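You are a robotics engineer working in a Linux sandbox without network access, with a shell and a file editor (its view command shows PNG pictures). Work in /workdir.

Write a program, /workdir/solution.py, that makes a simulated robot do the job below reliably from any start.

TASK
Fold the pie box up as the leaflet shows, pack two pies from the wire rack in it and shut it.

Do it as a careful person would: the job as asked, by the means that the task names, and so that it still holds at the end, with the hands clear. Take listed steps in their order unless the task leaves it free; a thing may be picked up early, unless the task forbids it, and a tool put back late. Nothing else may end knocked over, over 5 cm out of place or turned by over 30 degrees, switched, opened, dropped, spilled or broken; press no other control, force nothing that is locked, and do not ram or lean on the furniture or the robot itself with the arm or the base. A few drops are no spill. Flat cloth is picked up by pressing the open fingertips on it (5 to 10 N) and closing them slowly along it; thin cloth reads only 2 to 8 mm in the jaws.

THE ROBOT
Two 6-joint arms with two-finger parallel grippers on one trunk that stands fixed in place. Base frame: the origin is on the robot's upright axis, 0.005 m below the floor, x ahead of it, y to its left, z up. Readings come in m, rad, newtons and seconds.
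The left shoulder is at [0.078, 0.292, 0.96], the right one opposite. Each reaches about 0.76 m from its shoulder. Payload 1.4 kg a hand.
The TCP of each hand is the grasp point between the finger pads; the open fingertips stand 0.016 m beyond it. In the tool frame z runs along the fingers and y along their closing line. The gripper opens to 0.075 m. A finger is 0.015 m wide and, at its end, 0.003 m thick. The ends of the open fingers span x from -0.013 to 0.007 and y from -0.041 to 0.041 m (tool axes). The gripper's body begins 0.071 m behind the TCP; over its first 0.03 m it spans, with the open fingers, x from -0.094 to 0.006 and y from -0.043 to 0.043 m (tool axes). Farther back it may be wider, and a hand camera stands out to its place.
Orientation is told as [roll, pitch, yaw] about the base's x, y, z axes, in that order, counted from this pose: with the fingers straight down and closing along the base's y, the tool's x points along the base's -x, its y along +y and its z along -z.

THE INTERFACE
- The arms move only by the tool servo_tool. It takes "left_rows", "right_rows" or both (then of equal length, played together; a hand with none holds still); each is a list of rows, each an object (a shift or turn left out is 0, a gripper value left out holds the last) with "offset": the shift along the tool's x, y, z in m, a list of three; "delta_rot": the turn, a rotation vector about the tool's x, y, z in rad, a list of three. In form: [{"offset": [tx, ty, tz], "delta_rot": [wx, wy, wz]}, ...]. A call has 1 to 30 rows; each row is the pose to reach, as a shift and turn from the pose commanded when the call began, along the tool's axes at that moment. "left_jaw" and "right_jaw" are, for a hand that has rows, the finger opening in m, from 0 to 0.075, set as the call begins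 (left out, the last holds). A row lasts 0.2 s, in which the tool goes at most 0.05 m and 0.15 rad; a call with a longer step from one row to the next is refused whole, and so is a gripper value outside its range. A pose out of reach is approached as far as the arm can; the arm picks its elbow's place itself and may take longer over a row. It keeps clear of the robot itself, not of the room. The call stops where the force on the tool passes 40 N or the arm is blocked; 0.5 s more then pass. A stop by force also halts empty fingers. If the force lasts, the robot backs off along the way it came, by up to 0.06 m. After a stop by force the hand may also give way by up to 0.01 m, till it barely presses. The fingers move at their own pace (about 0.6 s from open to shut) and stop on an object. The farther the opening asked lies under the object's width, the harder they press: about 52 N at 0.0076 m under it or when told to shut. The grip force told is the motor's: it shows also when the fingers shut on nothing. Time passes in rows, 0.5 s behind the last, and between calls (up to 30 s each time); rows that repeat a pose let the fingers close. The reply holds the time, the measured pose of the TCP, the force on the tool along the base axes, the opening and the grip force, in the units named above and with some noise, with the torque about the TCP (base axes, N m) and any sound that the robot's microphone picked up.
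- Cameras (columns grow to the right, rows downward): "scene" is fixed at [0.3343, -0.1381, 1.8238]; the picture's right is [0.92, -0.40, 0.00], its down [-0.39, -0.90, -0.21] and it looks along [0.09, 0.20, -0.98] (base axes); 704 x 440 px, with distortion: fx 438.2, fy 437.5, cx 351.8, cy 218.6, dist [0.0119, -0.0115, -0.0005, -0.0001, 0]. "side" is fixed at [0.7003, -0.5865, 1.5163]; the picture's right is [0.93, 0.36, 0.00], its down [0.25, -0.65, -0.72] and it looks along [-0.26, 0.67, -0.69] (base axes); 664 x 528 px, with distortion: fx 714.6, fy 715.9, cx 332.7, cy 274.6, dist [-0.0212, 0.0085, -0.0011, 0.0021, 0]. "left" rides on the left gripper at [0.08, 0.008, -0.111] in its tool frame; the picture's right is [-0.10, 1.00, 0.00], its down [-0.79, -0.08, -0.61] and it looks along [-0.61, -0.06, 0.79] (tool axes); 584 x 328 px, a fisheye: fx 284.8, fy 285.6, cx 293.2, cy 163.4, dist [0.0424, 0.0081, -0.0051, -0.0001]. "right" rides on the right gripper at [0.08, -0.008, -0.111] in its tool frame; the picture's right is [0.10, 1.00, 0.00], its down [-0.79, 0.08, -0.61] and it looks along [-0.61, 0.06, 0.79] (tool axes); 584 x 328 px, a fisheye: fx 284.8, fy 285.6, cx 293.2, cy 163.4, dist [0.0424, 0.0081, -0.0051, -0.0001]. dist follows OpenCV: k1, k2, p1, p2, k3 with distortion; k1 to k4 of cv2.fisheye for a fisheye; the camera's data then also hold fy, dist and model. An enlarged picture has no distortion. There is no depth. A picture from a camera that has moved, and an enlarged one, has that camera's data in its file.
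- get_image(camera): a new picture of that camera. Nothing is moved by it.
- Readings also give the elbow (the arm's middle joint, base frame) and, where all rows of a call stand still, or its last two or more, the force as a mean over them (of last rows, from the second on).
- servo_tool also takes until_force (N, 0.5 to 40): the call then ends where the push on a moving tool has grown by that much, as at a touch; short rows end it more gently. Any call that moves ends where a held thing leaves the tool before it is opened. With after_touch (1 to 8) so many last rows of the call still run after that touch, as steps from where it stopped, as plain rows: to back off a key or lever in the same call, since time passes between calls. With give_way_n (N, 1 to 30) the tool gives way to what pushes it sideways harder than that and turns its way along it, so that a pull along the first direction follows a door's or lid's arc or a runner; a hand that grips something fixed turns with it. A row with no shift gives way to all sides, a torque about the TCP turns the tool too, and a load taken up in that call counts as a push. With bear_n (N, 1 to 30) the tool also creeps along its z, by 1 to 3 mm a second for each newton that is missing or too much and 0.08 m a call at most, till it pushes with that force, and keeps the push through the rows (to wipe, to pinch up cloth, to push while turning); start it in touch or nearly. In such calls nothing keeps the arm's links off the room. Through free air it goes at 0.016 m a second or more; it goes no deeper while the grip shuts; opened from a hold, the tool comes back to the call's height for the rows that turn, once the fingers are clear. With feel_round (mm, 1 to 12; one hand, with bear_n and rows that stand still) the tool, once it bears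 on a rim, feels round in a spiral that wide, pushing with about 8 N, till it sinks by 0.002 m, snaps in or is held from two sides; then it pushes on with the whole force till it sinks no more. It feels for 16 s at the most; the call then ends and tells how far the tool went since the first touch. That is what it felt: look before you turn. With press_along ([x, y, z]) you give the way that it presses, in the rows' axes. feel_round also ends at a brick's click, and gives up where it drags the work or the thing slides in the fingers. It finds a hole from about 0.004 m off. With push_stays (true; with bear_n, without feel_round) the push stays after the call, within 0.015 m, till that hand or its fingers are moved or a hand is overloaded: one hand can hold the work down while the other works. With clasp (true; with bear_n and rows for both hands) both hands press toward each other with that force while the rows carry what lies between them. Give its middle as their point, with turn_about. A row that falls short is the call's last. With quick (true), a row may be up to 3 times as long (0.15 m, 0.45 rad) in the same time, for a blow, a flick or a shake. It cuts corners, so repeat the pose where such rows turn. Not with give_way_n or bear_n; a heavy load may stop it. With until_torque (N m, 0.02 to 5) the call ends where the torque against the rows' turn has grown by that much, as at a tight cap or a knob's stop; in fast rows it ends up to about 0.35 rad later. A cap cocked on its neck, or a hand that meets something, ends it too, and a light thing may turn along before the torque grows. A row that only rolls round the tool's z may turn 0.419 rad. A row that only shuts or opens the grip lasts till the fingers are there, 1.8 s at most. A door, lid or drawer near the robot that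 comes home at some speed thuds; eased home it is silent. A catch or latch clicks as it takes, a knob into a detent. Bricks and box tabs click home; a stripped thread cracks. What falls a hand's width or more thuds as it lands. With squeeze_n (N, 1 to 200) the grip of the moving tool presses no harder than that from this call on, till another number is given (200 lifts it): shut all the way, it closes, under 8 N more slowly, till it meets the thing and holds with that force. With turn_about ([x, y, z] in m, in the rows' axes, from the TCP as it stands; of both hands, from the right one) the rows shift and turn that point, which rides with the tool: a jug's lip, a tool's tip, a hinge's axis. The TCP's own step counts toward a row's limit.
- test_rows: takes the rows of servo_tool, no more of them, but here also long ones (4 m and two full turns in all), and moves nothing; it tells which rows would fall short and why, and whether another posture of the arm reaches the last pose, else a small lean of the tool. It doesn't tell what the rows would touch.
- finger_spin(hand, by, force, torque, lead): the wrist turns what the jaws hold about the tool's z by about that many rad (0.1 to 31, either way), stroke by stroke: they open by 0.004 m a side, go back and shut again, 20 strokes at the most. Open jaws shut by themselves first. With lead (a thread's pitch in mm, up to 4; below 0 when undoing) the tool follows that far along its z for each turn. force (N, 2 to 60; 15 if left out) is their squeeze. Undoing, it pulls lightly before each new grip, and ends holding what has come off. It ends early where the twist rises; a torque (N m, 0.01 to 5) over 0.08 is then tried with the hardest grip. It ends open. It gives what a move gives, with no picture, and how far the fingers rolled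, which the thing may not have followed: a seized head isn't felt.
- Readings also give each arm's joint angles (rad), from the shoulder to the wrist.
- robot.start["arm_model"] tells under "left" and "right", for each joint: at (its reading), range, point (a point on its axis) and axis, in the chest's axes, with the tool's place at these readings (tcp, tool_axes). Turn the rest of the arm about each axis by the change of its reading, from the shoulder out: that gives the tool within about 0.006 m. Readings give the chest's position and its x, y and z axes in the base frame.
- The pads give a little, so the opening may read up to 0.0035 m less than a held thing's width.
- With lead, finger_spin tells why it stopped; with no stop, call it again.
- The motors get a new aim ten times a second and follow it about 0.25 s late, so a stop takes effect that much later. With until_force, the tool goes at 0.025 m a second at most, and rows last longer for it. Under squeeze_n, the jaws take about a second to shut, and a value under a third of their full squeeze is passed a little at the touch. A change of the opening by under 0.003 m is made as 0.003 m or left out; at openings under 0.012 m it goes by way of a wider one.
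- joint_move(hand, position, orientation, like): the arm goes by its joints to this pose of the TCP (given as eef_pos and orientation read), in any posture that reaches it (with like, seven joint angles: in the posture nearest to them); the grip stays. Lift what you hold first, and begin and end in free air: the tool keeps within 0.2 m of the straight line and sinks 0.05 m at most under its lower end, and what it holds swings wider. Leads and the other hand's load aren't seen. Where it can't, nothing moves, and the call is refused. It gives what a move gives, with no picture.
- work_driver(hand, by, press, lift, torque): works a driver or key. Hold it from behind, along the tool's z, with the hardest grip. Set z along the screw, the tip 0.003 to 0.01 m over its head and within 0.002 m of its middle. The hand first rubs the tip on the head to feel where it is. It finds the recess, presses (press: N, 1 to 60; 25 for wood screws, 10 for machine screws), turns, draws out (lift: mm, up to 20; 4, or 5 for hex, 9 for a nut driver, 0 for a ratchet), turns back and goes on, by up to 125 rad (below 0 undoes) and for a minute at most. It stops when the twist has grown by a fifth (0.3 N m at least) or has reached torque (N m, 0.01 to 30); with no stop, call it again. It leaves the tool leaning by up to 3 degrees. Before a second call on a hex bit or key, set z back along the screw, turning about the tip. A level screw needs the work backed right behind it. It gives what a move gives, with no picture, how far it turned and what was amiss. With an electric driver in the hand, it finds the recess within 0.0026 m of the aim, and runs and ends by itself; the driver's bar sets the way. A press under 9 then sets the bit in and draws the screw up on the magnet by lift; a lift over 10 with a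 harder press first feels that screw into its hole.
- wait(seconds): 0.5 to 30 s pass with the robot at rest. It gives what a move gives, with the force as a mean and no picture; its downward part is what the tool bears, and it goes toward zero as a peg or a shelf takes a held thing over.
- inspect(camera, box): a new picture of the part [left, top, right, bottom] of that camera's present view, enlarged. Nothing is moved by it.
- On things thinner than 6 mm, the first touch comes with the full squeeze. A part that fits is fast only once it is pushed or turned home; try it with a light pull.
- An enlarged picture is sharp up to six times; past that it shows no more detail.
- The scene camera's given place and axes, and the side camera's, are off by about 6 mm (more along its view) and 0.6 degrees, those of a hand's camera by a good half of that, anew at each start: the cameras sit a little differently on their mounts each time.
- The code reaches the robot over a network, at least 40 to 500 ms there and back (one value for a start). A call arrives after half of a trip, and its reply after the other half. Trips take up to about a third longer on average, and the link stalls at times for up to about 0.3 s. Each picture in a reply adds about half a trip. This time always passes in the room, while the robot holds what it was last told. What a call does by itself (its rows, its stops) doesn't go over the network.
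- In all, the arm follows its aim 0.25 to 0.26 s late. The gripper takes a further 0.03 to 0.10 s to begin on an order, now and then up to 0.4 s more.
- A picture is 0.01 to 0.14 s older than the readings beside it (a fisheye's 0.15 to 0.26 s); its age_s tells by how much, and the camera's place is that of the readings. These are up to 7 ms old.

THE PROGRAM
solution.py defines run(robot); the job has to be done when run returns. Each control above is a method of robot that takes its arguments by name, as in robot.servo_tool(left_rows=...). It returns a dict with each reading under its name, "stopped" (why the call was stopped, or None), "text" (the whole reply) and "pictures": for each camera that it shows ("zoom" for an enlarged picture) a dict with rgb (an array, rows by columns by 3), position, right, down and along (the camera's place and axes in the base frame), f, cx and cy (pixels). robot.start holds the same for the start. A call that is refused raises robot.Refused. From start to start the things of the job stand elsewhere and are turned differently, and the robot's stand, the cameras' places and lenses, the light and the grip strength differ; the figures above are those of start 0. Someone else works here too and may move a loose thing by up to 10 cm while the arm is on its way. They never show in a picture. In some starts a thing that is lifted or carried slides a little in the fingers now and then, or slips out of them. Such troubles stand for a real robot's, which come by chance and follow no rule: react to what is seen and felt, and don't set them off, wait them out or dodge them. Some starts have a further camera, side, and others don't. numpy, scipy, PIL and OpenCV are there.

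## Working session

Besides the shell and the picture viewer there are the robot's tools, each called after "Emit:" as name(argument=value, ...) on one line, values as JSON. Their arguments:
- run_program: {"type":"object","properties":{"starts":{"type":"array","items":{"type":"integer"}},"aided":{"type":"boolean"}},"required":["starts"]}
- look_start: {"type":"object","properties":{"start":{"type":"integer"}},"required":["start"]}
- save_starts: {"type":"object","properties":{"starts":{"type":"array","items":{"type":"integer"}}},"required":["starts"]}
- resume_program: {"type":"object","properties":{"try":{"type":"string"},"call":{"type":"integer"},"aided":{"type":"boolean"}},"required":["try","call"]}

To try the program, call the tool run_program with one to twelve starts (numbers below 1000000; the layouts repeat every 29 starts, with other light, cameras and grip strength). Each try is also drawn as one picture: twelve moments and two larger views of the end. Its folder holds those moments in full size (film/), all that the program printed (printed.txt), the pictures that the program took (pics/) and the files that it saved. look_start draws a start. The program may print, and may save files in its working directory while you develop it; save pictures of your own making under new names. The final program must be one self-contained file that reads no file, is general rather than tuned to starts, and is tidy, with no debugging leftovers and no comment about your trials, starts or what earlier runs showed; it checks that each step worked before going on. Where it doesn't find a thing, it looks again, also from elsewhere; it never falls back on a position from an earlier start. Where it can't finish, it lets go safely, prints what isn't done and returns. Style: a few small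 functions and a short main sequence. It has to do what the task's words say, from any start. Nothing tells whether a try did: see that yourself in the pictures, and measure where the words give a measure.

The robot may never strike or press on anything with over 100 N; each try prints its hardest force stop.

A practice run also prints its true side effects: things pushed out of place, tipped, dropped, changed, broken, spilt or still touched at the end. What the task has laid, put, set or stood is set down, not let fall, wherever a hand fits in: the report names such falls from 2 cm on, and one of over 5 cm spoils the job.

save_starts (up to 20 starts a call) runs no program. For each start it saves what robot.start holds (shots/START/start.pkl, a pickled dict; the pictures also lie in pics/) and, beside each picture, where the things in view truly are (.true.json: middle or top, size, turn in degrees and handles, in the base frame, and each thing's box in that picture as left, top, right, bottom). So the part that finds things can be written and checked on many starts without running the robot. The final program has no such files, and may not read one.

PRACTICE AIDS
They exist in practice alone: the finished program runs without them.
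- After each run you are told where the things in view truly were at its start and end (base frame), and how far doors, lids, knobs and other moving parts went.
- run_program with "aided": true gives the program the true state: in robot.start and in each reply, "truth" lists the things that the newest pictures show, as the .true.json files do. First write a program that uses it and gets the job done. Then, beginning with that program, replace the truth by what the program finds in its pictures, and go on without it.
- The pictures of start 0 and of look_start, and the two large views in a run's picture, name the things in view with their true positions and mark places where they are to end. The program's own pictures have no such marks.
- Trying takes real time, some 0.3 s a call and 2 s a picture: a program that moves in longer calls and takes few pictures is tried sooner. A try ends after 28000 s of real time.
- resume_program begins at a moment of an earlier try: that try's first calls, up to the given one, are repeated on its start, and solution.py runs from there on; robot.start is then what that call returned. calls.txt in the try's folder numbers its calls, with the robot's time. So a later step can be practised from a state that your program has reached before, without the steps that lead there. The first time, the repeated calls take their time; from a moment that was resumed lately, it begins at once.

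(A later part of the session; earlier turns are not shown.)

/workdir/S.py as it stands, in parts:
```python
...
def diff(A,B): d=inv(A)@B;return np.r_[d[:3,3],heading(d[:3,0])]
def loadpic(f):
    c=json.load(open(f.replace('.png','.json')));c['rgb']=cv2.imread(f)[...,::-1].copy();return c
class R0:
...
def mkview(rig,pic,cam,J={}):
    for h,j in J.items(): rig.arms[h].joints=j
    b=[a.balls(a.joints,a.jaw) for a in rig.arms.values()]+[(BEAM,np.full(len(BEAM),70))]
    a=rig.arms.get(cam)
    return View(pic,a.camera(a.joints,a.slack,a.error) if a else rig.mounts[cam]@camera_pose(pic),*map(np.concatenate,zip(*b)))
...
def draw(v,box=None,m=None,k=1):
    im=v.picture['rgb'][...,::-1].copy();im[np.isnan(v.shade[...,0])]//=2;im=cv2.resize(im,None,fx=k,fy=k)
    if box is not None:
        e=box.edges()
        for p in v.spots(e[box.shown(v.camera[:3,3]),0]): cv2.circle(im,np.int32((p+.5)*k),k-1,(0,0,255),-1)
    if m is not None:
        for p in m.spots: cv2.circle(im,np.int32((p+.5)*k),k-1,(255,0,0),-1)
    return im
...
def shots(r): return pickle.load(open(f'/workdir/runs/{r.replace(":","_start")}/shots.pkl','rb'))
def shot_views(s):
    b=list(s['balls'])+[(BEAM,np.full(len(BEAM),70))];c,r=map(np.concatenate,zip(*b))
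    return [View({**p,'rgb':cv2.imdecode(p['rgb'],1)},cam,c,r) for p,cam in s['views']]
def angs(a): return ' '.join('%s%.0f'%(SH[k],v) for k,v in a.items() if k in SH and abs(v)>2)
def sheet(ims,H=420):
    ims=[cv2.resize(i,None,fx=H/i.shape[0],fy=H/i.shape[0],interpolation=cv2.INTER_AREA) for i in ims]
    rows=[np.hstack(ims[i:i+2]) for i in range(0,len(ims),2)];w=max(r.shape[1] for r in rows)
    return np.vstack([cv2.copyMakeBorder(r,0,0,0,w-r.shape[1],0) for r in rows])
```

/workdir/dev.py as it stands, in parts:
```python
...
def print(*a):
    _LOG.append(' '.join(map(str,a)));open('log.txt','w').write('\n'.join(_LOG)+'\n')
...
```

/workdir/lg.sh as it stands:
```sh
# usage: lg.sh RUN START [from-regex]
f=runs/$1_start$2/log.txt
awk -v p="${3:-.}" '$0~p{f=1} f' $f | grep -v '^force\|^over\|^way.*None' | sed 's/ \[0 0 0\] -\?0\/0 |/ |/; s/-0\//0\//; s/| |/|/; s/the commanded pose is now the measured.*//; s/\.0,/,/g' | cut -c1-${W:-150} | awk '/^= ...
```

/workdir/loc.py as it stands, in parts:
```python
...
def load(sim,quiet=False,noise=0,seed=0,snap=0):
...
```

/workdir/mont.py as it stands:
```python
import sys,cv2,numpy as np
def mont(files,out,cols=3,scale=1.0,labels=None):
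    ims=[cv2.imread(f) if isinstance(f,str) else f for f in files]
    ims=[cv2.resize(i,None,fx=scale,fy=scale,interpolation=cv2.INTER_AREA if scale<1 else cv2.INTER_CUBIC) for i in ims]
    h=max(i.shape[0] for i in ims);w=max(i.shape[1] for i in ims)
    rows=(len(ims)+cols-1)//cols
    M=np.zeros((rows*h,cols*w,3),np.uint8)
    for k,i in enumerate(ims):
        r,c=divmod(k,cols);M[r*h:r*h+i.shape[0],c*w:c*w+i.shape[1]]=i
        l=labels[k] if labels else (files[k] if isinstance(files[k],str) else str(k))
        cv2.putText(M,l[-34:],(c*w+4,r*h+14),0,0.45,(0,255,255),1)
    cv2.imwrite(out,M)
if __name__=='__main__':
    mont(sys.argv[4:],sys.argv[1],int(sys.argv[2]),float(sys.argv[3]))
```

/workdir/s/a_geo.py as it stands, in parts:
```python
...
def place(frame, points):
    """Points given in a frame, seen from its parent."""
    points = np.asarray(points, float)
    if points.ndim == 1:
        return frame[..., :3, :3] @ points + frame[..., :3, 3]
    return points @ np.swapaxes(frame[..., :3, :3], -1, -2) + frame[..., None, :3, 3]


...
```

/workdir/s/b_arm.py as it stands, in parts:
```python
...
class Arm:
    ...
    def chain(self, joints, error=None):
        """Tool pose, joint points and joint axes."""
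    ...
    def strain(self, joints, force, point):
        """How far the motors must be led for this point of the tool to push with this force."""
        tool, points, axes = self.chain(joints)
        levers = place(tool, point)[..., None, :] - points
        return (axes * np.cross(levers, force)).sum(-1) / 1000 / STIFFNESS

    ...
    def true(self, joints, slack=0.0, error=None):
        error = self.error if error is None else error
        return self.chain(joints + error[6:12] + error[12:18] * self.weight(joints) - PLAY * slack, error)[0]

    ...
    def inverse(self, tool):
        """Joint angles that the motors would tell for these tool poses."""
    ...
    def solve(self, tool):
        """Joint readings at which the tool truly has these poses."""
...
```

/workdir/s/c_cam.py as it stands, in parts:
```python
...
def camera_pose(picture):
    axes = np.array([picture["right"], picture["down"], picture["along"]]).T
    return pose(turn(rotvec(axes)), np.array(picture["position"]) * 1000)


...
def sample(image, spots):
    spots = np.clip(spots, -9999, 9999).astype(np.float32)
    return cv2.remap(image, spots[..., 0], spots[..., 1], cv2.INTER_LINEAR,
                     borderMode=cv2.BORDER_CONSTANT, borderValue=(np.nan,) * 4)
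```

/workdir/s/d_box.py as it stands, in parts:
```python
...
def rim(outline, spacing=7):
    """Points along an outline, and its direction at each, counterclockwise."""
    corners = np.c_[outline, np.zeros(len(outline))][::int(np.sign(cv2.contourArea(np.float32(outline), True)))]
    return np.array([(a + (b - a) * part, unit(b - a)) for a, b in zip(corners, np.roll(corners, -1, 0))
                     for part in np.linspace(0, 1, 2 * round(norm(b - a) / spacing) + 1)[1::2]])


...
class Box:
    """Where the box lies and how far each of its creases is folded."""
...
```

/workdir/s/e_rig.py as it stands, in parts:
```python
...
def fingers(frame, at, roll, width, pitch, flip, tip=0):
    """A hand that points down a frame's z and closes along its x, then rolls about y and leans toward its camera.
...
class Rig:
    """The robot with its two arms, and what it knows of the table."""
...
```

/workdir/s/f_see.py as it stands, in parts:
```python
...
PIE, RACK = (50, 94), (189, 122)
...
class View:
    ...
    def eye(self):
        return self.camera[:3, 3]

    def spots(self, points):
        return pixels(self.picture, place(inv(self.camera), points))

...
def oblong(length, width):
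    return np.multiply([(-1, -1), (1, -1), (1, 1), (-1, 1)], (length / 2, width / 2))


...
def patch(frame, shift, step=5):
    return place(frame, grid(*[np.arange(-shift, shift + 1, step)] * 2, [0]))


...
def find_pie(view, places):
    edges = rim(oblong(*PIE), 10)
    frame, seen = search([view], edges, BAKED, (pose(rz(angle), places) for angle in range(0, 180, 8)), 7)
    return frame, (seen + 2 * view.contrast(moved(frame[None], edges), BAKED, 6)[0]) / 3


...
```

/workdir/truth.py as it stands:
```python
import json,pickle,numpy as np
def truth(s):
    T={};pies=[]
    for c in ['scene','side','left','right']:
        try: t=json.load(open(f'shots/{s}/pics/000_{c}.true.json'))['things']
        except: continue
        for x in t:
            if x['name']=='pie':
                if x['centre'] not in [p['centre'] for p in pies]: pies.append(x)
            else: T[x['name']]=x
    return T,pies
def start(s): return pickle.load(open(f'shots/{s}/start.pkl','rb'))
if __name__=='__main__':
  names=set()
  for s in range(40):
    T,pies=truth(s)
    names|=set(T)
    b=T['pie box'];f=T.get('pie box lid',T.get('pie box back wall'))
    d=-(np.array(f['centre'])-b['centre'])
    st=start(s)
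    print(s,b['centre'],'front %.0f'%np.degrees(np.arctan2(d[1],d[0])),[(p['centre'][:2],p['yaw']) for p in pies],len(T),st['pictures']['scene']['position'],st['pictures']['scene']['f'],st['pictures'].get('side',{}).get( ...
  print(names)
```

```bash
cd /workdir && cat s/d_box.py | head -60; cat S.py
```

```text
# ---------------------------------------------------------------- the box

# The blank in its own frame: x toward the front wall, z up from the middle of the card's thickness.
Panel = namedtuple("Panel", "parent hinge outward outline")
CARD = 1.6      # half of the card's thickness
SIDES = ("left side", "right side")
EARS = ("left front ear", "right front ear", "left back ear", "right back ear")
FRONT = ("front wall", "wall top", "inner wall")
LID = ("back wall", "lid", "flap", "left wing", "right wing")
WINGS = LID[3:]


def blank():
    def band(start, end, width, end_width=None):
        return [(start, -width), (end, -(end_width or width)), (end, end_width or width), (start, width)]
    side = [(-66, 81.5), (66, 81.5), (66, 132.3), (-66, 132.3)]
    ear = [(65.7, 84.5), (124.5, 84.5), (124.5, 120.5), (104.7, 130.3), (65.7, 130.3)]
    wing = [(-240.8, 77), (-225.3, 119.8), (-173.8, 119.8), (-145, 102), (-135.9, 94.5), (-129, 85), (-127.2, 77)]
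    panels = {"base": Panel(None, (0, 0), 0, band(-69, 69, 81.5)),
              "front wall": Panel("base", (69, 0), 0, band(69, 120, 82.7)),
              "wall top": Panel("front wall", (120, 0), 0, band(120, 126.5, 79)),
              "inner wall": Panel("wall top", (126.5, 0), 0, band(126.5, 173.8, 79, 76)),
              "back wall": Panel("base", (-69, 0), 180, band(-69, -120.2, 81.5)),
              "lid": Panel("back wall", (-120.2, 0), 180, band(-120.2, -248, 77)),
              "flap": Panel("lid", (-248, 0), 180, band(-248, -291, 72.3, 60.4))}
    for name, y in (("left", -1), ("right", 1)):
        panels[name + " side"] = Panel("base", (0, 81.5 * y), 90 * y, np.multiply(side, [1, y]))
        panels[name + " wing"] = Panel("lid", (-199, 77 * y), 90 * y, np.multiply(wing, [1, y]))
        for end, x in (("front", 1), ("back", -1)):
            panels[f"{name} {end} ear"] = Panel(name + " side", (65.7 * x, 107 * y), 90 - 90 * x, np.multiply(ear, [x, y]))
    return panels


def rim(outline, spacing=7):
    """Points along an outline, and its direction at each, counterclockwise."""
    corners = np.c_[outline, np.zeros(len(outline))][::int(np.sign(cv2.contourArea(np.float32(outline), True)))]
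    return np.array([(a + (b - a) * part, unit(b - a)) for a, b in zip(corners, np.roll(corners, -1, 0))
                     for part in np.linspace(0, 1, 2 * round(norm(b - a) / spacing) + 1)[1::2]])


def panel_edges(name):
    """Points on the rim of a panel's faces, each with the crease that has to be folded to make it an edge, if any."""
    for point, along in rim(PANELS[name].outline):
        out = np.cross(along, [0, 0, 1])
        joined = [one for one, panel in PANELS.items()
                  if cv2.pointPolygonTest(np.float32(panel.outline), (point + 1.5 * out)[:2], False) >= 0]
        if not joined:
            yield from (((point + [0, 0, face * CARD], along * face, [0, 0, face]), None) for face in (1, -1))
        else:
            yield (point + out - [0, 0, CARD], -along, [0, 0, -1]), name if joined[0] == PANELS[name].parent else joined[0]


PANELS = blank()
EDGES = {name: np.array([edge for edge, _ in panel_edges(name)]) for name in PANELS}
CREASES = np.array([crease for name in PANELS for _, crease in panel_edges(name)])


def solid(frame, corners):
    """The upright block round points of a frame: the way into its own frame, and its half sizes."""
    low, high = np.min(corners, 0), np.max(corners, 0)
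import glob,time,pickle,json,sys,os
os.environ.setdefault('OMP_NUM_THREADS','1');os.environ.setdefault('OPENBLAS_NUM_THREADS','1')
from truth import truth,start
from mont import mont
def rep(*a,**k): pass
def note(*a,**k): pass
for f in sorted(glob.glob('/workdir/s/[a-z]_*.py')): exec(compile(open(f).read(),f,'exec'))
np.set_printoptions(precision=2,suppress=True,linewidth=200)
LOC={'pie box':(0,0),'pie box back wall':(-94.7,0),'pie box front wall':(94.8,0),'pie box lid':(-184.2,0),'pie box lid flap':(-269.1,0),'pie box wall top':(123.7,0),'pie box left side':(0,-107.2),'pie box right side':(0,107.2),'pie box left lid wing':(-187.2,-96.2),'pie box right lid wing':(-187.2,96.2),'pie box left back ear':(-94.2,-107.1),'pie box right back ear':(-94.2,107.1),'pie box left front ear':(95.1,-106.8),'pie box right front ear':(95.1,106.8),'pie box inner wall':(151.8,0)}
def flatbox(T):
    n=[k for k in LOC if k in T]
    a=np.array([complex(*LOC[k]) for k in n]);b=np.array([complex(*T[k]['centre'][:2]) for k in n])*1000
    r=np.sum((b-b.mean())*np.conj(a-a.mean()));r/=abs(r);o=b.mean()-r*a.mean()
    return pose(rz(np.degrees(np.angle(r))),[o.real,o.imag,(T['pie box']['centre'][2]+sum(T['pie box']['foot_top_z']))/3*1000])
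def truebox(s): return flatbox(truth(s)[0])
def diff(A,B): d=inv(A)@B;return np.r_[d[:3,3],heading(d[:3,0])]
def loadpic(f):
    c=json.load(open(f.replace('.png','.json')));c['rgb']=cv2.imread(f)[...,::-1].copy();return c
class R0:
    def __init__(s,st): s.start=st

def sviews(s,fix=True):
    st=start(s);rig=Rig(R0(st));rig.read(st)
    b=[a.balls(a.joints,a.jaw) for a in rig.arms.values()]+[(BEAM,np.full(len(BEAM),70))]
    c,r=map(np.concatenate,zip(*b))
    return [View(st['pictures'][k],camera_pose(st['pictures'][k]),c,r) for k in('scene','side')]
def plan_img(V,z,S=4.2):
    X,Y=np.meshgrid(np.arange(920,20,-S),np.arange(720,-600,-S),indexing='ij');P=np.stack([X,Y,0*X+z],-1)
    im=None
    for v in V:
        i=sample(v.shade,v.spots(P))[...,:3];im=i if im is None else np.where(np.isnan(im),i,im)
    im=np.exp(im);im=np.nan_to_num(im*150/np.nanmedian(im[...,0])).clip(0,255).astype(np.uint8)[...,::-1].copy()
    return im,lambda p:np.int32(np.stack([(720-p[...,1])/S,(920-p[...,0])/S],-1))
def out(s,r='058'): return pickle.load(open(f'runs/{r}_start{s}/out.pkl','rb'))
def mkview(rig,pic,cam,J={}):
    for h,j in J.items(): rig.arms[h].joints=j
    b=[a.balls(a.joints,a.jaw) for a in rig.arms.values()]+[(BEAM,np.full(len(BEAM),70))]
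    a=rig.arms.get(cam)
    return View(pic,a.camera(a.joints,a.slack,a.error) if a else rig.mounts[cam]@camera_pose(pic),*map(np.concatenate,zip(*b)))
def mktours(rig,o):
    T=[]
    for h,(P,J,Sl) in zip(HANDS,o['tours']):
        rig.arms[h].jaw=0
        T.append((np.array([mkview(rig,p,h,{**o['J'],h:j}) for p,j in zip(P,J)]),J,Sl))
    return T
def draw(v,box=None,m=None,k=1):
    im=v.picture['rgb'][...,::-1].copy();im[np.isnan(v.shade[...,0])]//=2;im=cv2.resize(im,None,fx=k,fy=k)
    if box is not None:
        e=box.edges()
        for p in v.spots(e[box.shown(v.camera[:3,3]),0]): cv2.circle(im,np.int32((p+.5)*k),k-1,(0,0,255),-1)
    if m is not None:
        for p in m.spots: cv2.circle(im,np.int32((p+.5)*k),k-1,(255,0,0),-1)
    return im
def dryrig(s):
    f=f'/workdir/v/dry{s}.pkl'
    if not os.path.exists(f):
        V=sviews(s);F=truebox(s);b=find_brink(V,F)[0];pickle.dump((b,find_leaflet(V,F,b)[0]),open(f,'wb'))
    F=truebox(s);T,pies=truth(s);rig=Rig(R0(start(s)));rig.box=Box(F);rig.brink,rig.leaflet=pickle.load(open(f,'rb'))
    rig.pies=[pose(rz(p['yaw']),[*np.array(p['centre'][:2])*1000,F[2,3]+20]) for p in pies];d=(rig.pies[1]-rig.pies[0])[:3,3]
    rig.rack=pose(rz(heading(d)),rig.pies[0][:3,3]+d/2-[0,0,10])
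    for a in rig.arms.values(): a.error[9:12]=np.random.default_rng(s).normal(0,.04,3)
    return rig
SH={'left side':'LS','right side':'RS','left front ear':'LF','right front ear':'RF','left back ear':'LB','right back ear':'RB','front wall':'FW','wall top':'WT','inner wall':'IW','back wall':'BW','lid':'LID','flap':'FL','left wing':'LW','right wing':'RW'}
def shots(r): return pickle.load(open(f'/workdir/runs/{r.replace(":","_start")}/shots.pkl','rb'))
def shot_views(s):
    b=list(s['balls'])+[(BEAM,np.full(len(BEAM),70))];c,r=map(np.concatenate,zip(*b))
    return [View({**p,'rgb':cv2.imdecode(p['rgb'],1)},cam,c,r) for p,cam in s['views']]
def angs(a): return ' '.join('%s%.0f'%(SH[k],v) for k,v in a.items() if k in SH and abs(v)>2)
def sheet(ims,H=420):
    ims=[cv2.resize(i,None,fx=H/i.shape[0],fy=H/i.shape[0],interpolation=cv2.INTER_AREA) for i in ims]
    rows=[np.hstack(ims[i:i+2]) for i in range(0,len(ims),2)];w=max(r.shape[1] for r in rows)
    return np.vstack([cv2.copyMakeBorder(r,0,0,0,w-r.shape[1],0) for r in rows])
```

```bash
cd /workdir && W=130 bash lg.sh 071 60 'fold_in ..right front' | head -5 | cut -c1-600; cat > x.py <<'E'
from S import *
S_=shots('071:60')
ims=[]
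for s in S_:
    if s['call'] in range(550,562):
        V=shot_views(s);T,A=s['true'];print(s['call'],angs(A),'|',angs(s['guess']['angles']))
        b=Box(T,A)
        ims+=[draw(V[0],None),draw(V[1],None),draw(V[2],None)]
cv2.imwrite('v/a.jpg',sheet(ims,400))
E
python3 x.py
```

```text
== fold_in ('right front ear',) ck452 plan 2.06 [r, 1.98, 105, 46, 3, 55, -1, 0, l, 0.05, -200, 0, 0, 0, 0]; ready c461 [0 1 0] 0/0 |e[2 0 0] w34 P[0 1 0]; turned c465 [0 1 1] 0/0 |RF104 |e[-1 -1 -1] w2 P[0 1 0]; look 0.52 err(1 -1 0 RF58>85) c475 [0 1 0] 0/0 |RF58; 
== fold_in ('right front ear',) ck476 plan 1.04 [l, 0.39, 160, 46, 3, 75, -1, 0, r, 0.3, 160, 35, -45, 35, 0]; ready c484 [-1 1 0] 0/0 |RF52 |e[-1 -3 1] w34 P[0 0 0]; TROUBLE the jaws did not get hold of the card c486 [-1 1 0] 0/0 |e[0 -3 0] w0 P[0 0 0] |e[1 -1 -1] w0 P[-1 0 -16]; look 0.52 err(0 -1 0 RF52>85) c495 [0 1 0] 0/0 |; 
== fold_in ('left back ear',) ck496 plan 0.60 [l, 0.35, 160, 46, 3, 90, 1, 0, r, 0.17, 160, 35, 0, 18, 15]; ready c505 [0 1 0] 0/0 |e[0 0 -1] w34 P[-1 -1 4]; turned c509 [0 1 0] 0/0 |LB159 |e[0 2 1] w2 P[0 0 -1]; look 0.51 err(0 -1 0 RF52>87) c519 |LB92; 
== fold_in ('right back ear',) ck520 plan 0.89 [l, 0.49, 160, 46, -3, -85, 1, 0, r, 0.31, 160, 35, -45, 35, 0]; ready c528 [-1 1 0] 0/0 |e[1 1 2] w34 P[0 0 -1]; turned c532 [-1 1 0] 0/0 |RB159 |e[-3 -1 0] w2 P[0 0 0]; look 0.52 err(0 -1 0 RF52>85) c542 |RB92; 
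559 LS87 RS72 LF91 LB92 RB92 FW20 RF58 | FW21 LS82 LF95 LB90 RS89 RF85 RB90
```

View /workdir/v/a.jpg

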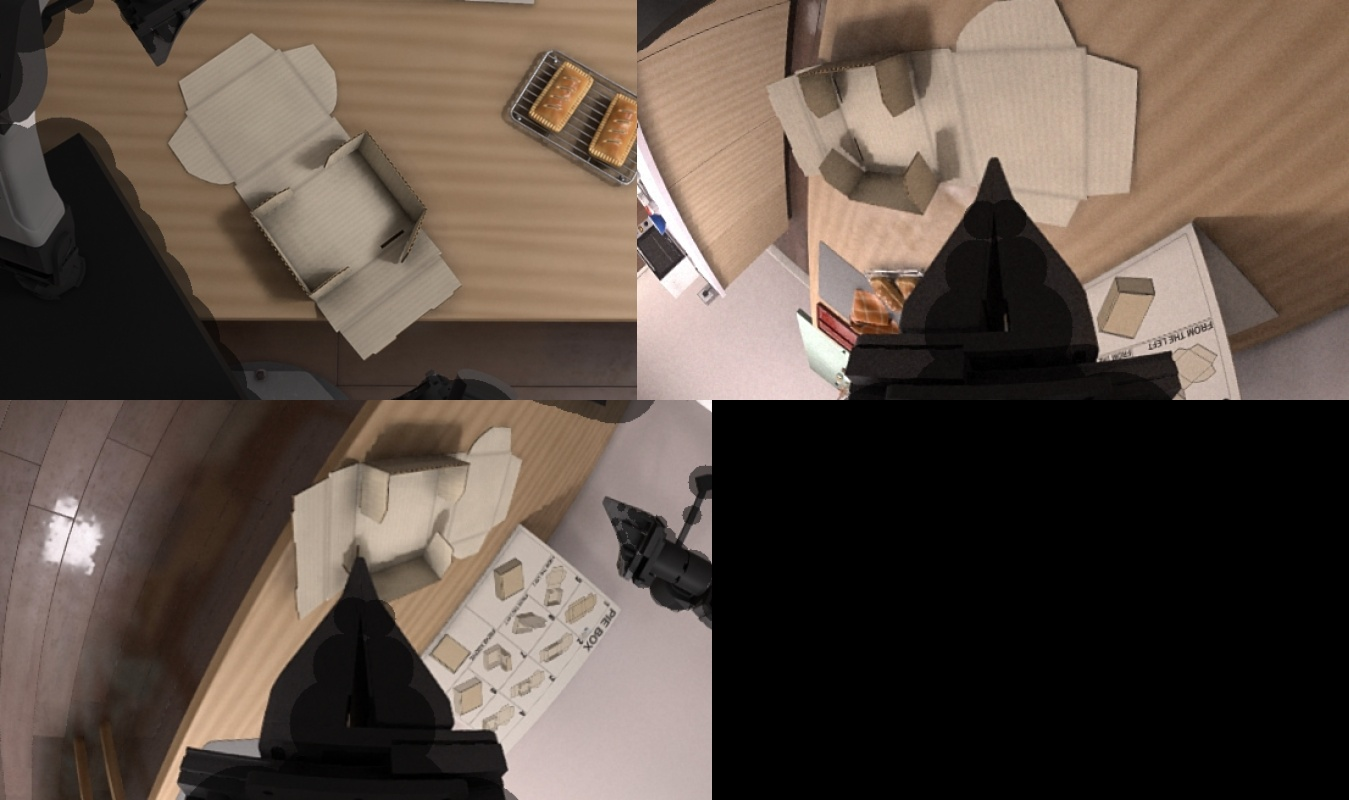

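```bash
cd /workdir && sed -n 60,200p s/d_box.py; grep -n "^95[0-3]" runs/071_start34/calls.txt | cut -c1-150; ls runs/071_start34/pics | tail -5; ls runs/071_start34/pics | wc -l
```

```text
    low, high = np.min(corners, 0), np.max(corners, 0)
    return inv(frame @ pose(at=(low + high) / 2)), (high - low) / 2


def clearance(centres, radii, solids):
    """Least gap between a set of balls and the blocks."""
    gaps = []
    for inward, half in solids:
        beyond = np.abs(place(inward, centres)) - half
        gaps.append((norm(np.maximum(beyond, 0), axis=-1) + np.minimum(beyond.max(-1), 0) - radii).min(-1))
    return np.min(gaps, 0)


class Box:
    """Where the box lies and how far each of its creases is folded."""

    def __init__(self, frame, angles={}):
        self.frame = frame
        self.angles = {**dict.fromkeys(PANELS, 0.0), **angles}

    def folded(self, angles, part=1):
        """The same box with some creases taken that part of the way to new angles."""
        return Box(self.frame, {name: now + part * (angles.get(name, now) - now) for name, now in self.angles.items()})

    def hinge(self, name):
        """A frame on the panel's crease: x along the unfolded panel, z toward the side it folds to."""
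        panel = PANELS[name]
        return self.panel(panel.parent) @ pose(rz(panel.outward), [*panel.hinge, 0])

    def panel(self, name):
        """Takes the panel's points from the flat blank to where they are."""
        if name == "base":
            return self.frame
        panel = PANELS[name]
        return self.hinge(name) @ pose(ry(-self.angles[name])) @ inv(pose(rz(panel.outward), [*panel.hinge, 0]))

    def length(self, name):
        panel = PANELS[name]
        return (np.subtract(panel.outline, panel.hinge) @ [cos(panel.outward), sin(panel.outward)]).max()

    def holds(self, pie):
        """Whether a pie lies inside, along one of the sides."""
        (_, along, _, x), (*_, y) = (inv(self.frame) @ pie)[:2]
        return abs(along) > 0.95 and abs(x + 5) < 14 and abs(abs(y) - 35) < 14

    def corners(self, name, z=CARD):
        return place(self.panel(name), [(x, y, z) for x, y in PANELS[name].outline])

    def solids(self, but=()):
        return [solid(self.panel(name), [(x, y, z) for x, y in panel.outline for z in (-CARD, CARD)])
                for name, panel in PANELS.items() if name not in but]

    def edges(self):
        """Points on the edges, each with the edge's direction and the normal of its face."""
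        parts = [moved(self.panel(name), edge) for name, edge in EDGES.items()]
        batch = np.broadcast_shapes(*(part.shape[:-3] for part in parts))
        return np.concatenate([np.broadcast_to(part, batch + part.shape[-3:]) for part in parts], -3)

    def shown(self, eye, among=slice(None)):
        """Which edge points face an eye, with their face or their cut, and are hidden by no panel."""
        points, along, normals = np.moveaxis(self.edges()[..., among, :, :], -2, 0)
        sight, cut = unit(eye - points), np.equal(CREASES[among], None)
        sharp = np.isin(CREASES[among], [name for name, angle in self.angles.items() if np.max(angle) > 45])
        shown = (cut | sharp) & ((sight * normals).sum(-1) > 0) | cut & ((sight * np.cross(along, normals)).sum(-1) > 0.6)
        for inward, half in self.solids():
            near, far = place(inward, points), place(inward, eye[None])
            part = near[..., 2:] / (near[..., 2:] - far[..., 2:] + 1e-9)
            shown = shown & ((part[..., 0] < 0) | (np.abs(near + part * (far - near)) > half).any(-1))
        return shown

    def outline(self, eye=(0, 0, 2000)):
        """The edge points that show from there, in the box's own frame."""
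        return moved(inv(self.frame), self.edges()[self.shown(np.array(eye))])


950:950 2126.3 s servo_tool
951:951 2126.5 s inspect
952:952 2126.7 s get_image
953:953 2129.8 s get_image
985_zoom.png
986_left.json
986_left.png
987_left.json
987_left.png
556
```

```bash
cd /workdir && ls runs/071_start34/pics | grep '^95[0-4]'; cat >> S.py <<'E'
def ckrig(a):
    r,s,c=a.split(':');K=pickle.load(open(f'/workdir/runs/{r}_start{s}/ck.pkl','rb'))
    c=[k for k in map(pickle.loads,K.values()) if k['D']['calls']==int(c)][0]
    for p in c['start']['pictures'].values(): p['rgb']=np.zeros(p['rgb'],np.uint8)
    rig=Rig(R0(c['start']));vars(rig).update(c['rig']);rig.box=Box(**c['box']);rig.seen=Box(**c['seen'])
    for h,a in rig.arms.items(): vars(a).update(c['arms'][h])
    rig.D=c['D'];return rig
E
cat > x.py <<'E'
from S import *
rig=ckrig('071:34:947')
p=loadpic(glob.glob('runs/071_start34/pics/953_left.png')[0])
im=cv2.resize(p['rgb'][...,::-1],None,fx=2,fy=2)
s=shots('071:60')[0];V=shot_views(s);T=s['true'][0]
X,Y=np.meshgrid(np.arange(30,90,.125),np.arange(-73,73,.125),indexing='ij')
r=np.nan_to_num(np.exp(sample(V[0].shade,V[0].spots(place(T,np.stack([X,Y,0*X+1.6],-1))))[...,:3])).clip(0,255).astype(np.uint8)[...,::-1]
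cv2.imwrite('v/a.jpg',np.vstack([im,r]))
d=r[...,0]<.6*np.median(r[...,0])
for m in (d&(Y>0),d&(Y<0)): print(X[m].min(),X[m].max(),Y[m].min(),Y[m].max())
print(place(inv(rig.box.frame),rig.pies[0][:3,3]))
a=rig.arms['left'];j=a.solve(fingers(rig.box.frame,(0,0,60),-30,40,0,1).tool)
for f in np.eye(3): print((a.true(j+a.strain(j,rig.box.frame[:3,:3]@f,np.array([0,0,14.])))-a.true(j))[:3,3]@rig.box.frame[:3,:3])
E
python3 x.py
```

```text
952_zoom.json
952_zoom.png
953_left.json
953_left.png
954_right.json
954_right.png
59.5 63.5 26.625 62.625
59.5 63.5 -62.75 -26.75
[159.76 161.24  20.  ]
[ 5.54  1.6  -0.69]
[1.6  5.32 1.23]
[-0.48  1.38  2.7 ]
```

View /workdir/v/a.jpg

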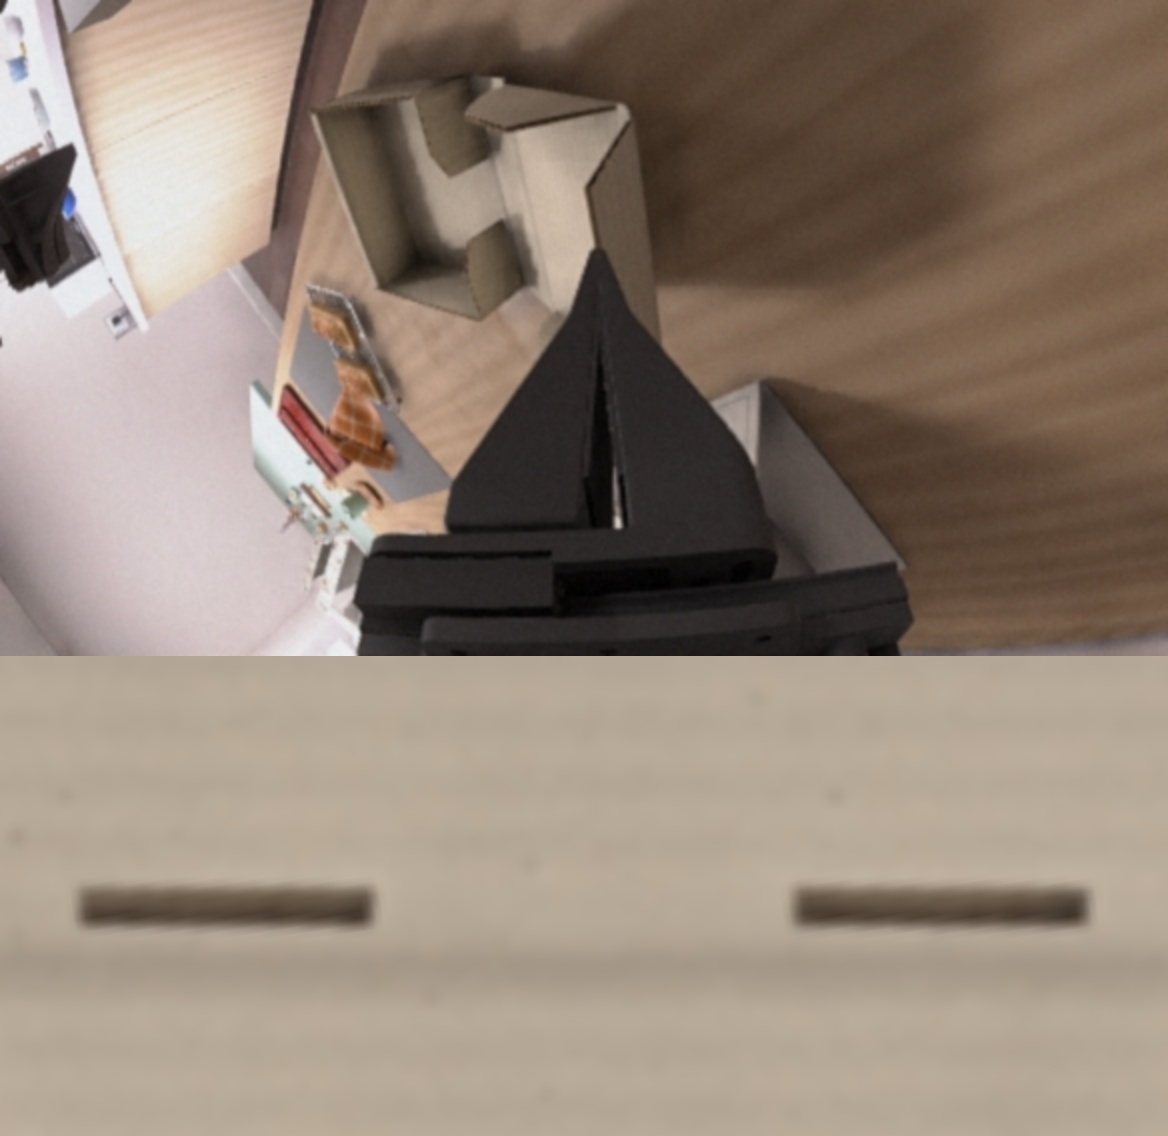

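```bash
cd /workdir && grep -n "def \|^[A-Z_]* =" s/b_arm.py | cut -c1-200; sed -n '/def strain/,/def fits_rows/p' s/b_arm.py; cat dry.py; ls runs/071_start34/pics | sort -n | grep png | tail -14 | tr '\n' ' '
```

```text
3:JOINTS = [0, 1, 3, 4, 5, 6]
4:SQUARE = np.radians([0, 0, 90, 90, 90, 0])
5:LAG_UP = np.array([4.0, 11.0, 6.0, 7.0, 9.5, 6.5]) * 1e-3      # how far friction holds a joint back, rad
6:LAG_DOWN = -np.array([4.0, 18.0, 7.0, 8.5, 9.5, 6.0]) * 1e-3
7:STIFFNESS = np.array([80.0, 80, 80, 10, 10, 10])              # of the joints, N m per rad
8:PLAY = np.array([3.0, 1.0, 0.0, 0.0, 1.2, 1.0]) * 1e-3         # gear play behind the encoders, rad
9:LINK_MASS = np.array([1.47, 0.98, 0.47, 0.4, 0.6])
11:ERROR_MEAN = np.r_[np.zeros(12), 0, 0.8, 0.3, 7, 3, 0, np.zeros(21)] * 1e-3
12:ERROR_SPREAD = np.r_[[6000] * 3, [10] * 3, 1, 1, 1, 45, 35, 35, 0.01, 0.3, 0.3, 4, 4, 0.01,
15:HAND_BALLS = np.array(
26:    def __init__(self, hand, start):
52:    def chain(self, joints, error=None):
68:    def weight(self, joints):
77:    def strain(self, joints, force, point):
83:    def burden(self, point, most):
89:    def true(self, joints, slack=0.0, error=None):
93:    def now(self):
96:    def camera(self, joints, slack, error):
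99:    def inverse(self, tool):
117:    def solve(self, tool):
127:    def leeway(self, joints):
132:    def balls(self, joints, width):
141:    def orders(self, track, load, count):
155:    def fits_rows(self, orders):
    def strain(self, joints, force, point):
        """How far the motors must be led for this point of the tool to push with this force."""
        tool, points, axes = self.chain(joints)
        levers = place(tool, point)[..., None, :] - points
        return (axes * np.cross(levers, force)).sum(-1) / 1000 / STIFFNESS

    def burden(self, point, most):
        """How far the joints are bent now, but no farther than by that force on this point of the tool."""
        bend = self.load + self.goal - self.joints
        force = np.linalg.lstsq(self.strain(self.joints, np.eye(3)[:, None], point).T, bend, rcond=None)[0]
        return bend * most / max(norm(force), most)

    def true(self, joints, slack=0.0, error=None):
        error = self.error if error is None else error
        return self.chain(joints + error[6:12] + error[12:18] * self.weight(joints) - PLAY * slack, error)[0]

    def now(self):
        return self.true(self.joints, self.slack)

    def camera(self, joints, slack, error):
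        return self.true(joints, slack, error) @ self.lens @ nudge(error[-6:])

    def inverse(self, tool):
        """Joint angles that the motors would tell for these tool poses."""
        side, upper, fore, drop = self.lengths
        wrist = place(tool, self.wrist) - self.foot
        yaw = np.arctan2(wrist[..., 1], wrist[..., 0])
        rot = rz(-np.degrees(yaw)) @ tool[..., :3, :3] @ DOWN
        pitch = np.arctan2(rot[..., 0, 2], rot[..., 2, 2])
        roll = -np.arcsin(np.clip(rot[..., 1, 2], -1, 1))
        spin = np.arctan2(rot[..., 1, 0], rot[..., 1, 1])
        out = norm(wrist[..., :2], axis=-1) - side + drop * np.sin(pitch)
        up = wrist[..., 2] + drop * np.cos(pitch)
        stretch = (out ** 2 + up ** 2 - upper ** 2 - fore ** 2) / (2 * upper * fore)
        bend = np.arccos(np.clip(stretch, -1, 1)) - np.maximum(stretch - 1, 0)
        lean = np.arctan2(out, up) - np.arctan2(fore * np.sin(bend), upper + fore * np.cos(bend))
        elbow = bend + self.crook
        return np.stack([self.signs[0] * yaw, lean, elbow, pitch + np.pi - lean - elbow,
                         np.pi / 2 + self.signs[1] * roll, self.signs[2] * spin], -1)

    def solve(self, tool):
        """Joint readings at which the tool truly has these poses."""
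        ideal = self.inverse(tool)
        joints = ideal - self.error[6:12]
        for _ in range(3):
            joints[..., 2] = np.maximum(joints[..., 2], self.crook + 0.15)
            zeroed = self.chain(joints + self.error[6:12])[0]
            joints = self.inverse(tool @ inv(self.true(joints)) @ zeroed) - self.error[6:12]
        return joints

    def leeway(self, joints):
        """Least distance of the joints from their ends and from a straight elbow, rad."""
        ends = np.minimum(joints - self.limits[0], self.limits[1] - joints).min(-1)
        return np.minimum(ends, (joints[..., 2] - self.crook - 0.2) / 2)

    def balls(self, joints, width):
        """Centres and radii of balls that fill the hand and the arm."""
        tool, points, _ = self.chain(joints + self.error[6:12], self.error)
        spread = np.multiply.outer(width, np.outer(HAND_BALLS[:, 4], [0, 1, 0]))
        limbs = [points[..., i, :] * (1 - part) + points[..., i + 1, :] * part
                 for i, part in [(1, 0.5), (2, 0), (2, 0.3), (2, 0.55), (2, 0.8), (3, 0), (4, 0)]]
        centres = np.concatenate([place(tool, HAND_BALLS[:, :3] + spread), np.stack(limbs, -2)], -2)
        return centres, np.r_[HAND_BALLS[:, 3], [42] * 6, 58]

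    def orders(self, track, load, count):
        """What to tell the motors in so many rows: each joint is led by as much as friction and load hold it back."""
        part = np.linspace(0, 1, count + 1)[1:]
        track = np.stack([np.interp(part * len(track), range(len(track) + 1), one)
                          for one in np.vstack([self.goal, track]).T], -1)
        lead = np.clip(self.order - self.load - self.goal, LAG_DOWN, LAG_UP)
        last, leads = self.goal if self.load.any() else self.joints, []
        for joints in track:
            moved = np.abs(joints - last) > 0.0015
            lead = np.where(moved, np.where(joints > last, LAG_UP, LAG_DOWN), lead)
            last = np.where(moved, joints, last)
            leads.append(lead)
        return np.clip(track + leads + self.load + part[:, None] * (load - self.load), *(self.limits + [[0.005], [-0.005]]))

    def fits_rows(self, orders):
# dry run with an ideal robot: checks planning and placement over layouts
import S
from S import *
from multiprocessing import Pool
import warnings,traceback;warnings.simplefilter('ignore')
def one(s):
    log=[];t0=time.time();rig=dryrig(s)
    def play(tracks,loads={},**o):
        for h,t in tracks.items():
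            a=rig.arms[h];a.goal=a.joints=a.order=t[-1];a.jaw=o.get(h+'_jaw',a.jaw/1000)*1000
            if o.get('squeeze_n',200)<20: a.jaw=44
    rig.take=lambda h:0;rig.clicks=2;rig.play=play;rig.wait=lambda s:0
    for a in rig.arms.values(): a.error[9:12]=np.random.default_rng(s).normal(0,.04,3)
    def rep(t='',*a,**k):
        if t.startswith('=='): log.append(' '+t[3:7]+''.join(w[0].upper() for w in re.findall('[a-z]+',t[t.index('('):])))
        if t.startswith('way'): log.append(re.sub(r'\.? +',',',t[4:].replace(' None','').replace('.]',']')) if 'None' not in t or float(t.split()[1])>2 else '')
        if t.startswith('plan') and 'array' in t: log.append('{'+re.sub(r'array|[ \'()]|left|right|\.0?(?=,)|plan','',t)+'}')
        if t.startswith('TROUBLE'): log.append('!'+','.join(f.name for f in traceback.extract_tb(sys.exc_info()[2])[1:])+str(spot_of(rig.box).round()))
    S.rep=rep;S.look_at_box=S.look_at_pies=S.look_at_rack=lambda r:0;S.attempt.__kwdefaults__['looks']=();S.come_to_box=lambda r,**a:r.approach(**a);rig.view=lambda *a:0;rig.rack_home=rig.rack
    S.find_pie=lambda v,P:(min(rig.pies,key=lambda p:norm(p[:3,3]-P.mean(0))),1)
    def pr(r):
        P,R=list(r.pies),r.rack;yield from PR(r);r.pies=[p if r.box.holds(p) else r.rack@inv(R)@p for p in P]
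    def cr(r,n):
        yield from CR(r,n)
        r.box=r.box.folded({n:{0:13,13:38,38:70,70:87.5}[r.box.angles[n]]})
    try: job(rig)
    except Trouble as e: log.append(' FAIL:%s'%str(e).replace(' ','_'))
    return f"{s} t{time.time()-t0:.0f} br{heading(rig.brink[:,0]):.0f}:"+re.sub(r' [a-zA-Z_]+(?= |$)','',''.join(log))
PR=pull_rack
for r in Pool(2).imap(one,eval(sys.argv[1])): print(r,flush=True)
1114_zoom.png 1115_left.png 1116_left.png 1117_zoom.png 1123_zoom.png 1124_left.png 1125_right.png 1129_zoom.png 1133_zoom.png 1138_zoom.png 1139_left.png 1140_left.png 1141_zoom.png 1145_zoom.png 
```

```bash
cd /workdir && cat > x.py <<'E'
from S import *
rig=ckrig('071:34:1067')
p=loadpic('runs/071_start34/pics/1140_left.png')
a=rig.arms['left'];tool=camera_pose(p)@inv(a.lens);j=a.inverse(tool)
for _ in range(3): j=a.inverse(tool@inv(a.chain(j)[0])@a.chain(a.inverse(tool))[0]) if 0 else j
v=mkview(rig,p,'left',{'left':j});a.jaw=75;v=mkview(rig,p,'left',{'left':j})
pie=rig.pies[0]
im=draw(v,k=2)
for dz,c in((0,(0,0,255)),(7,(0,255,0))):
    f,s=find_pie(v,patch(pie,30)+[0,0,dz]);print(dz,s,diff(pie,f))
    for q in v.spots(place(f,rim(oblong(*PIE),5)[:,0])): cv2.circle(im,np.int32(q*2),1,c,-1)
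for q in v.spots(place(pie,rim(oblong(*PIE),5)[:,0])): cv2.circle(im,np.int32(q*2),1,(255,0,0),-1)
cv2.imwrite('v/a.jpg',im)
E
python3 x.py
```

```text
0 0.643346656787963 [  9.42 -14.91   0.     0.65]
7 0.6340674215839023 [ 9.42 -9.91  7.    0.65]
```

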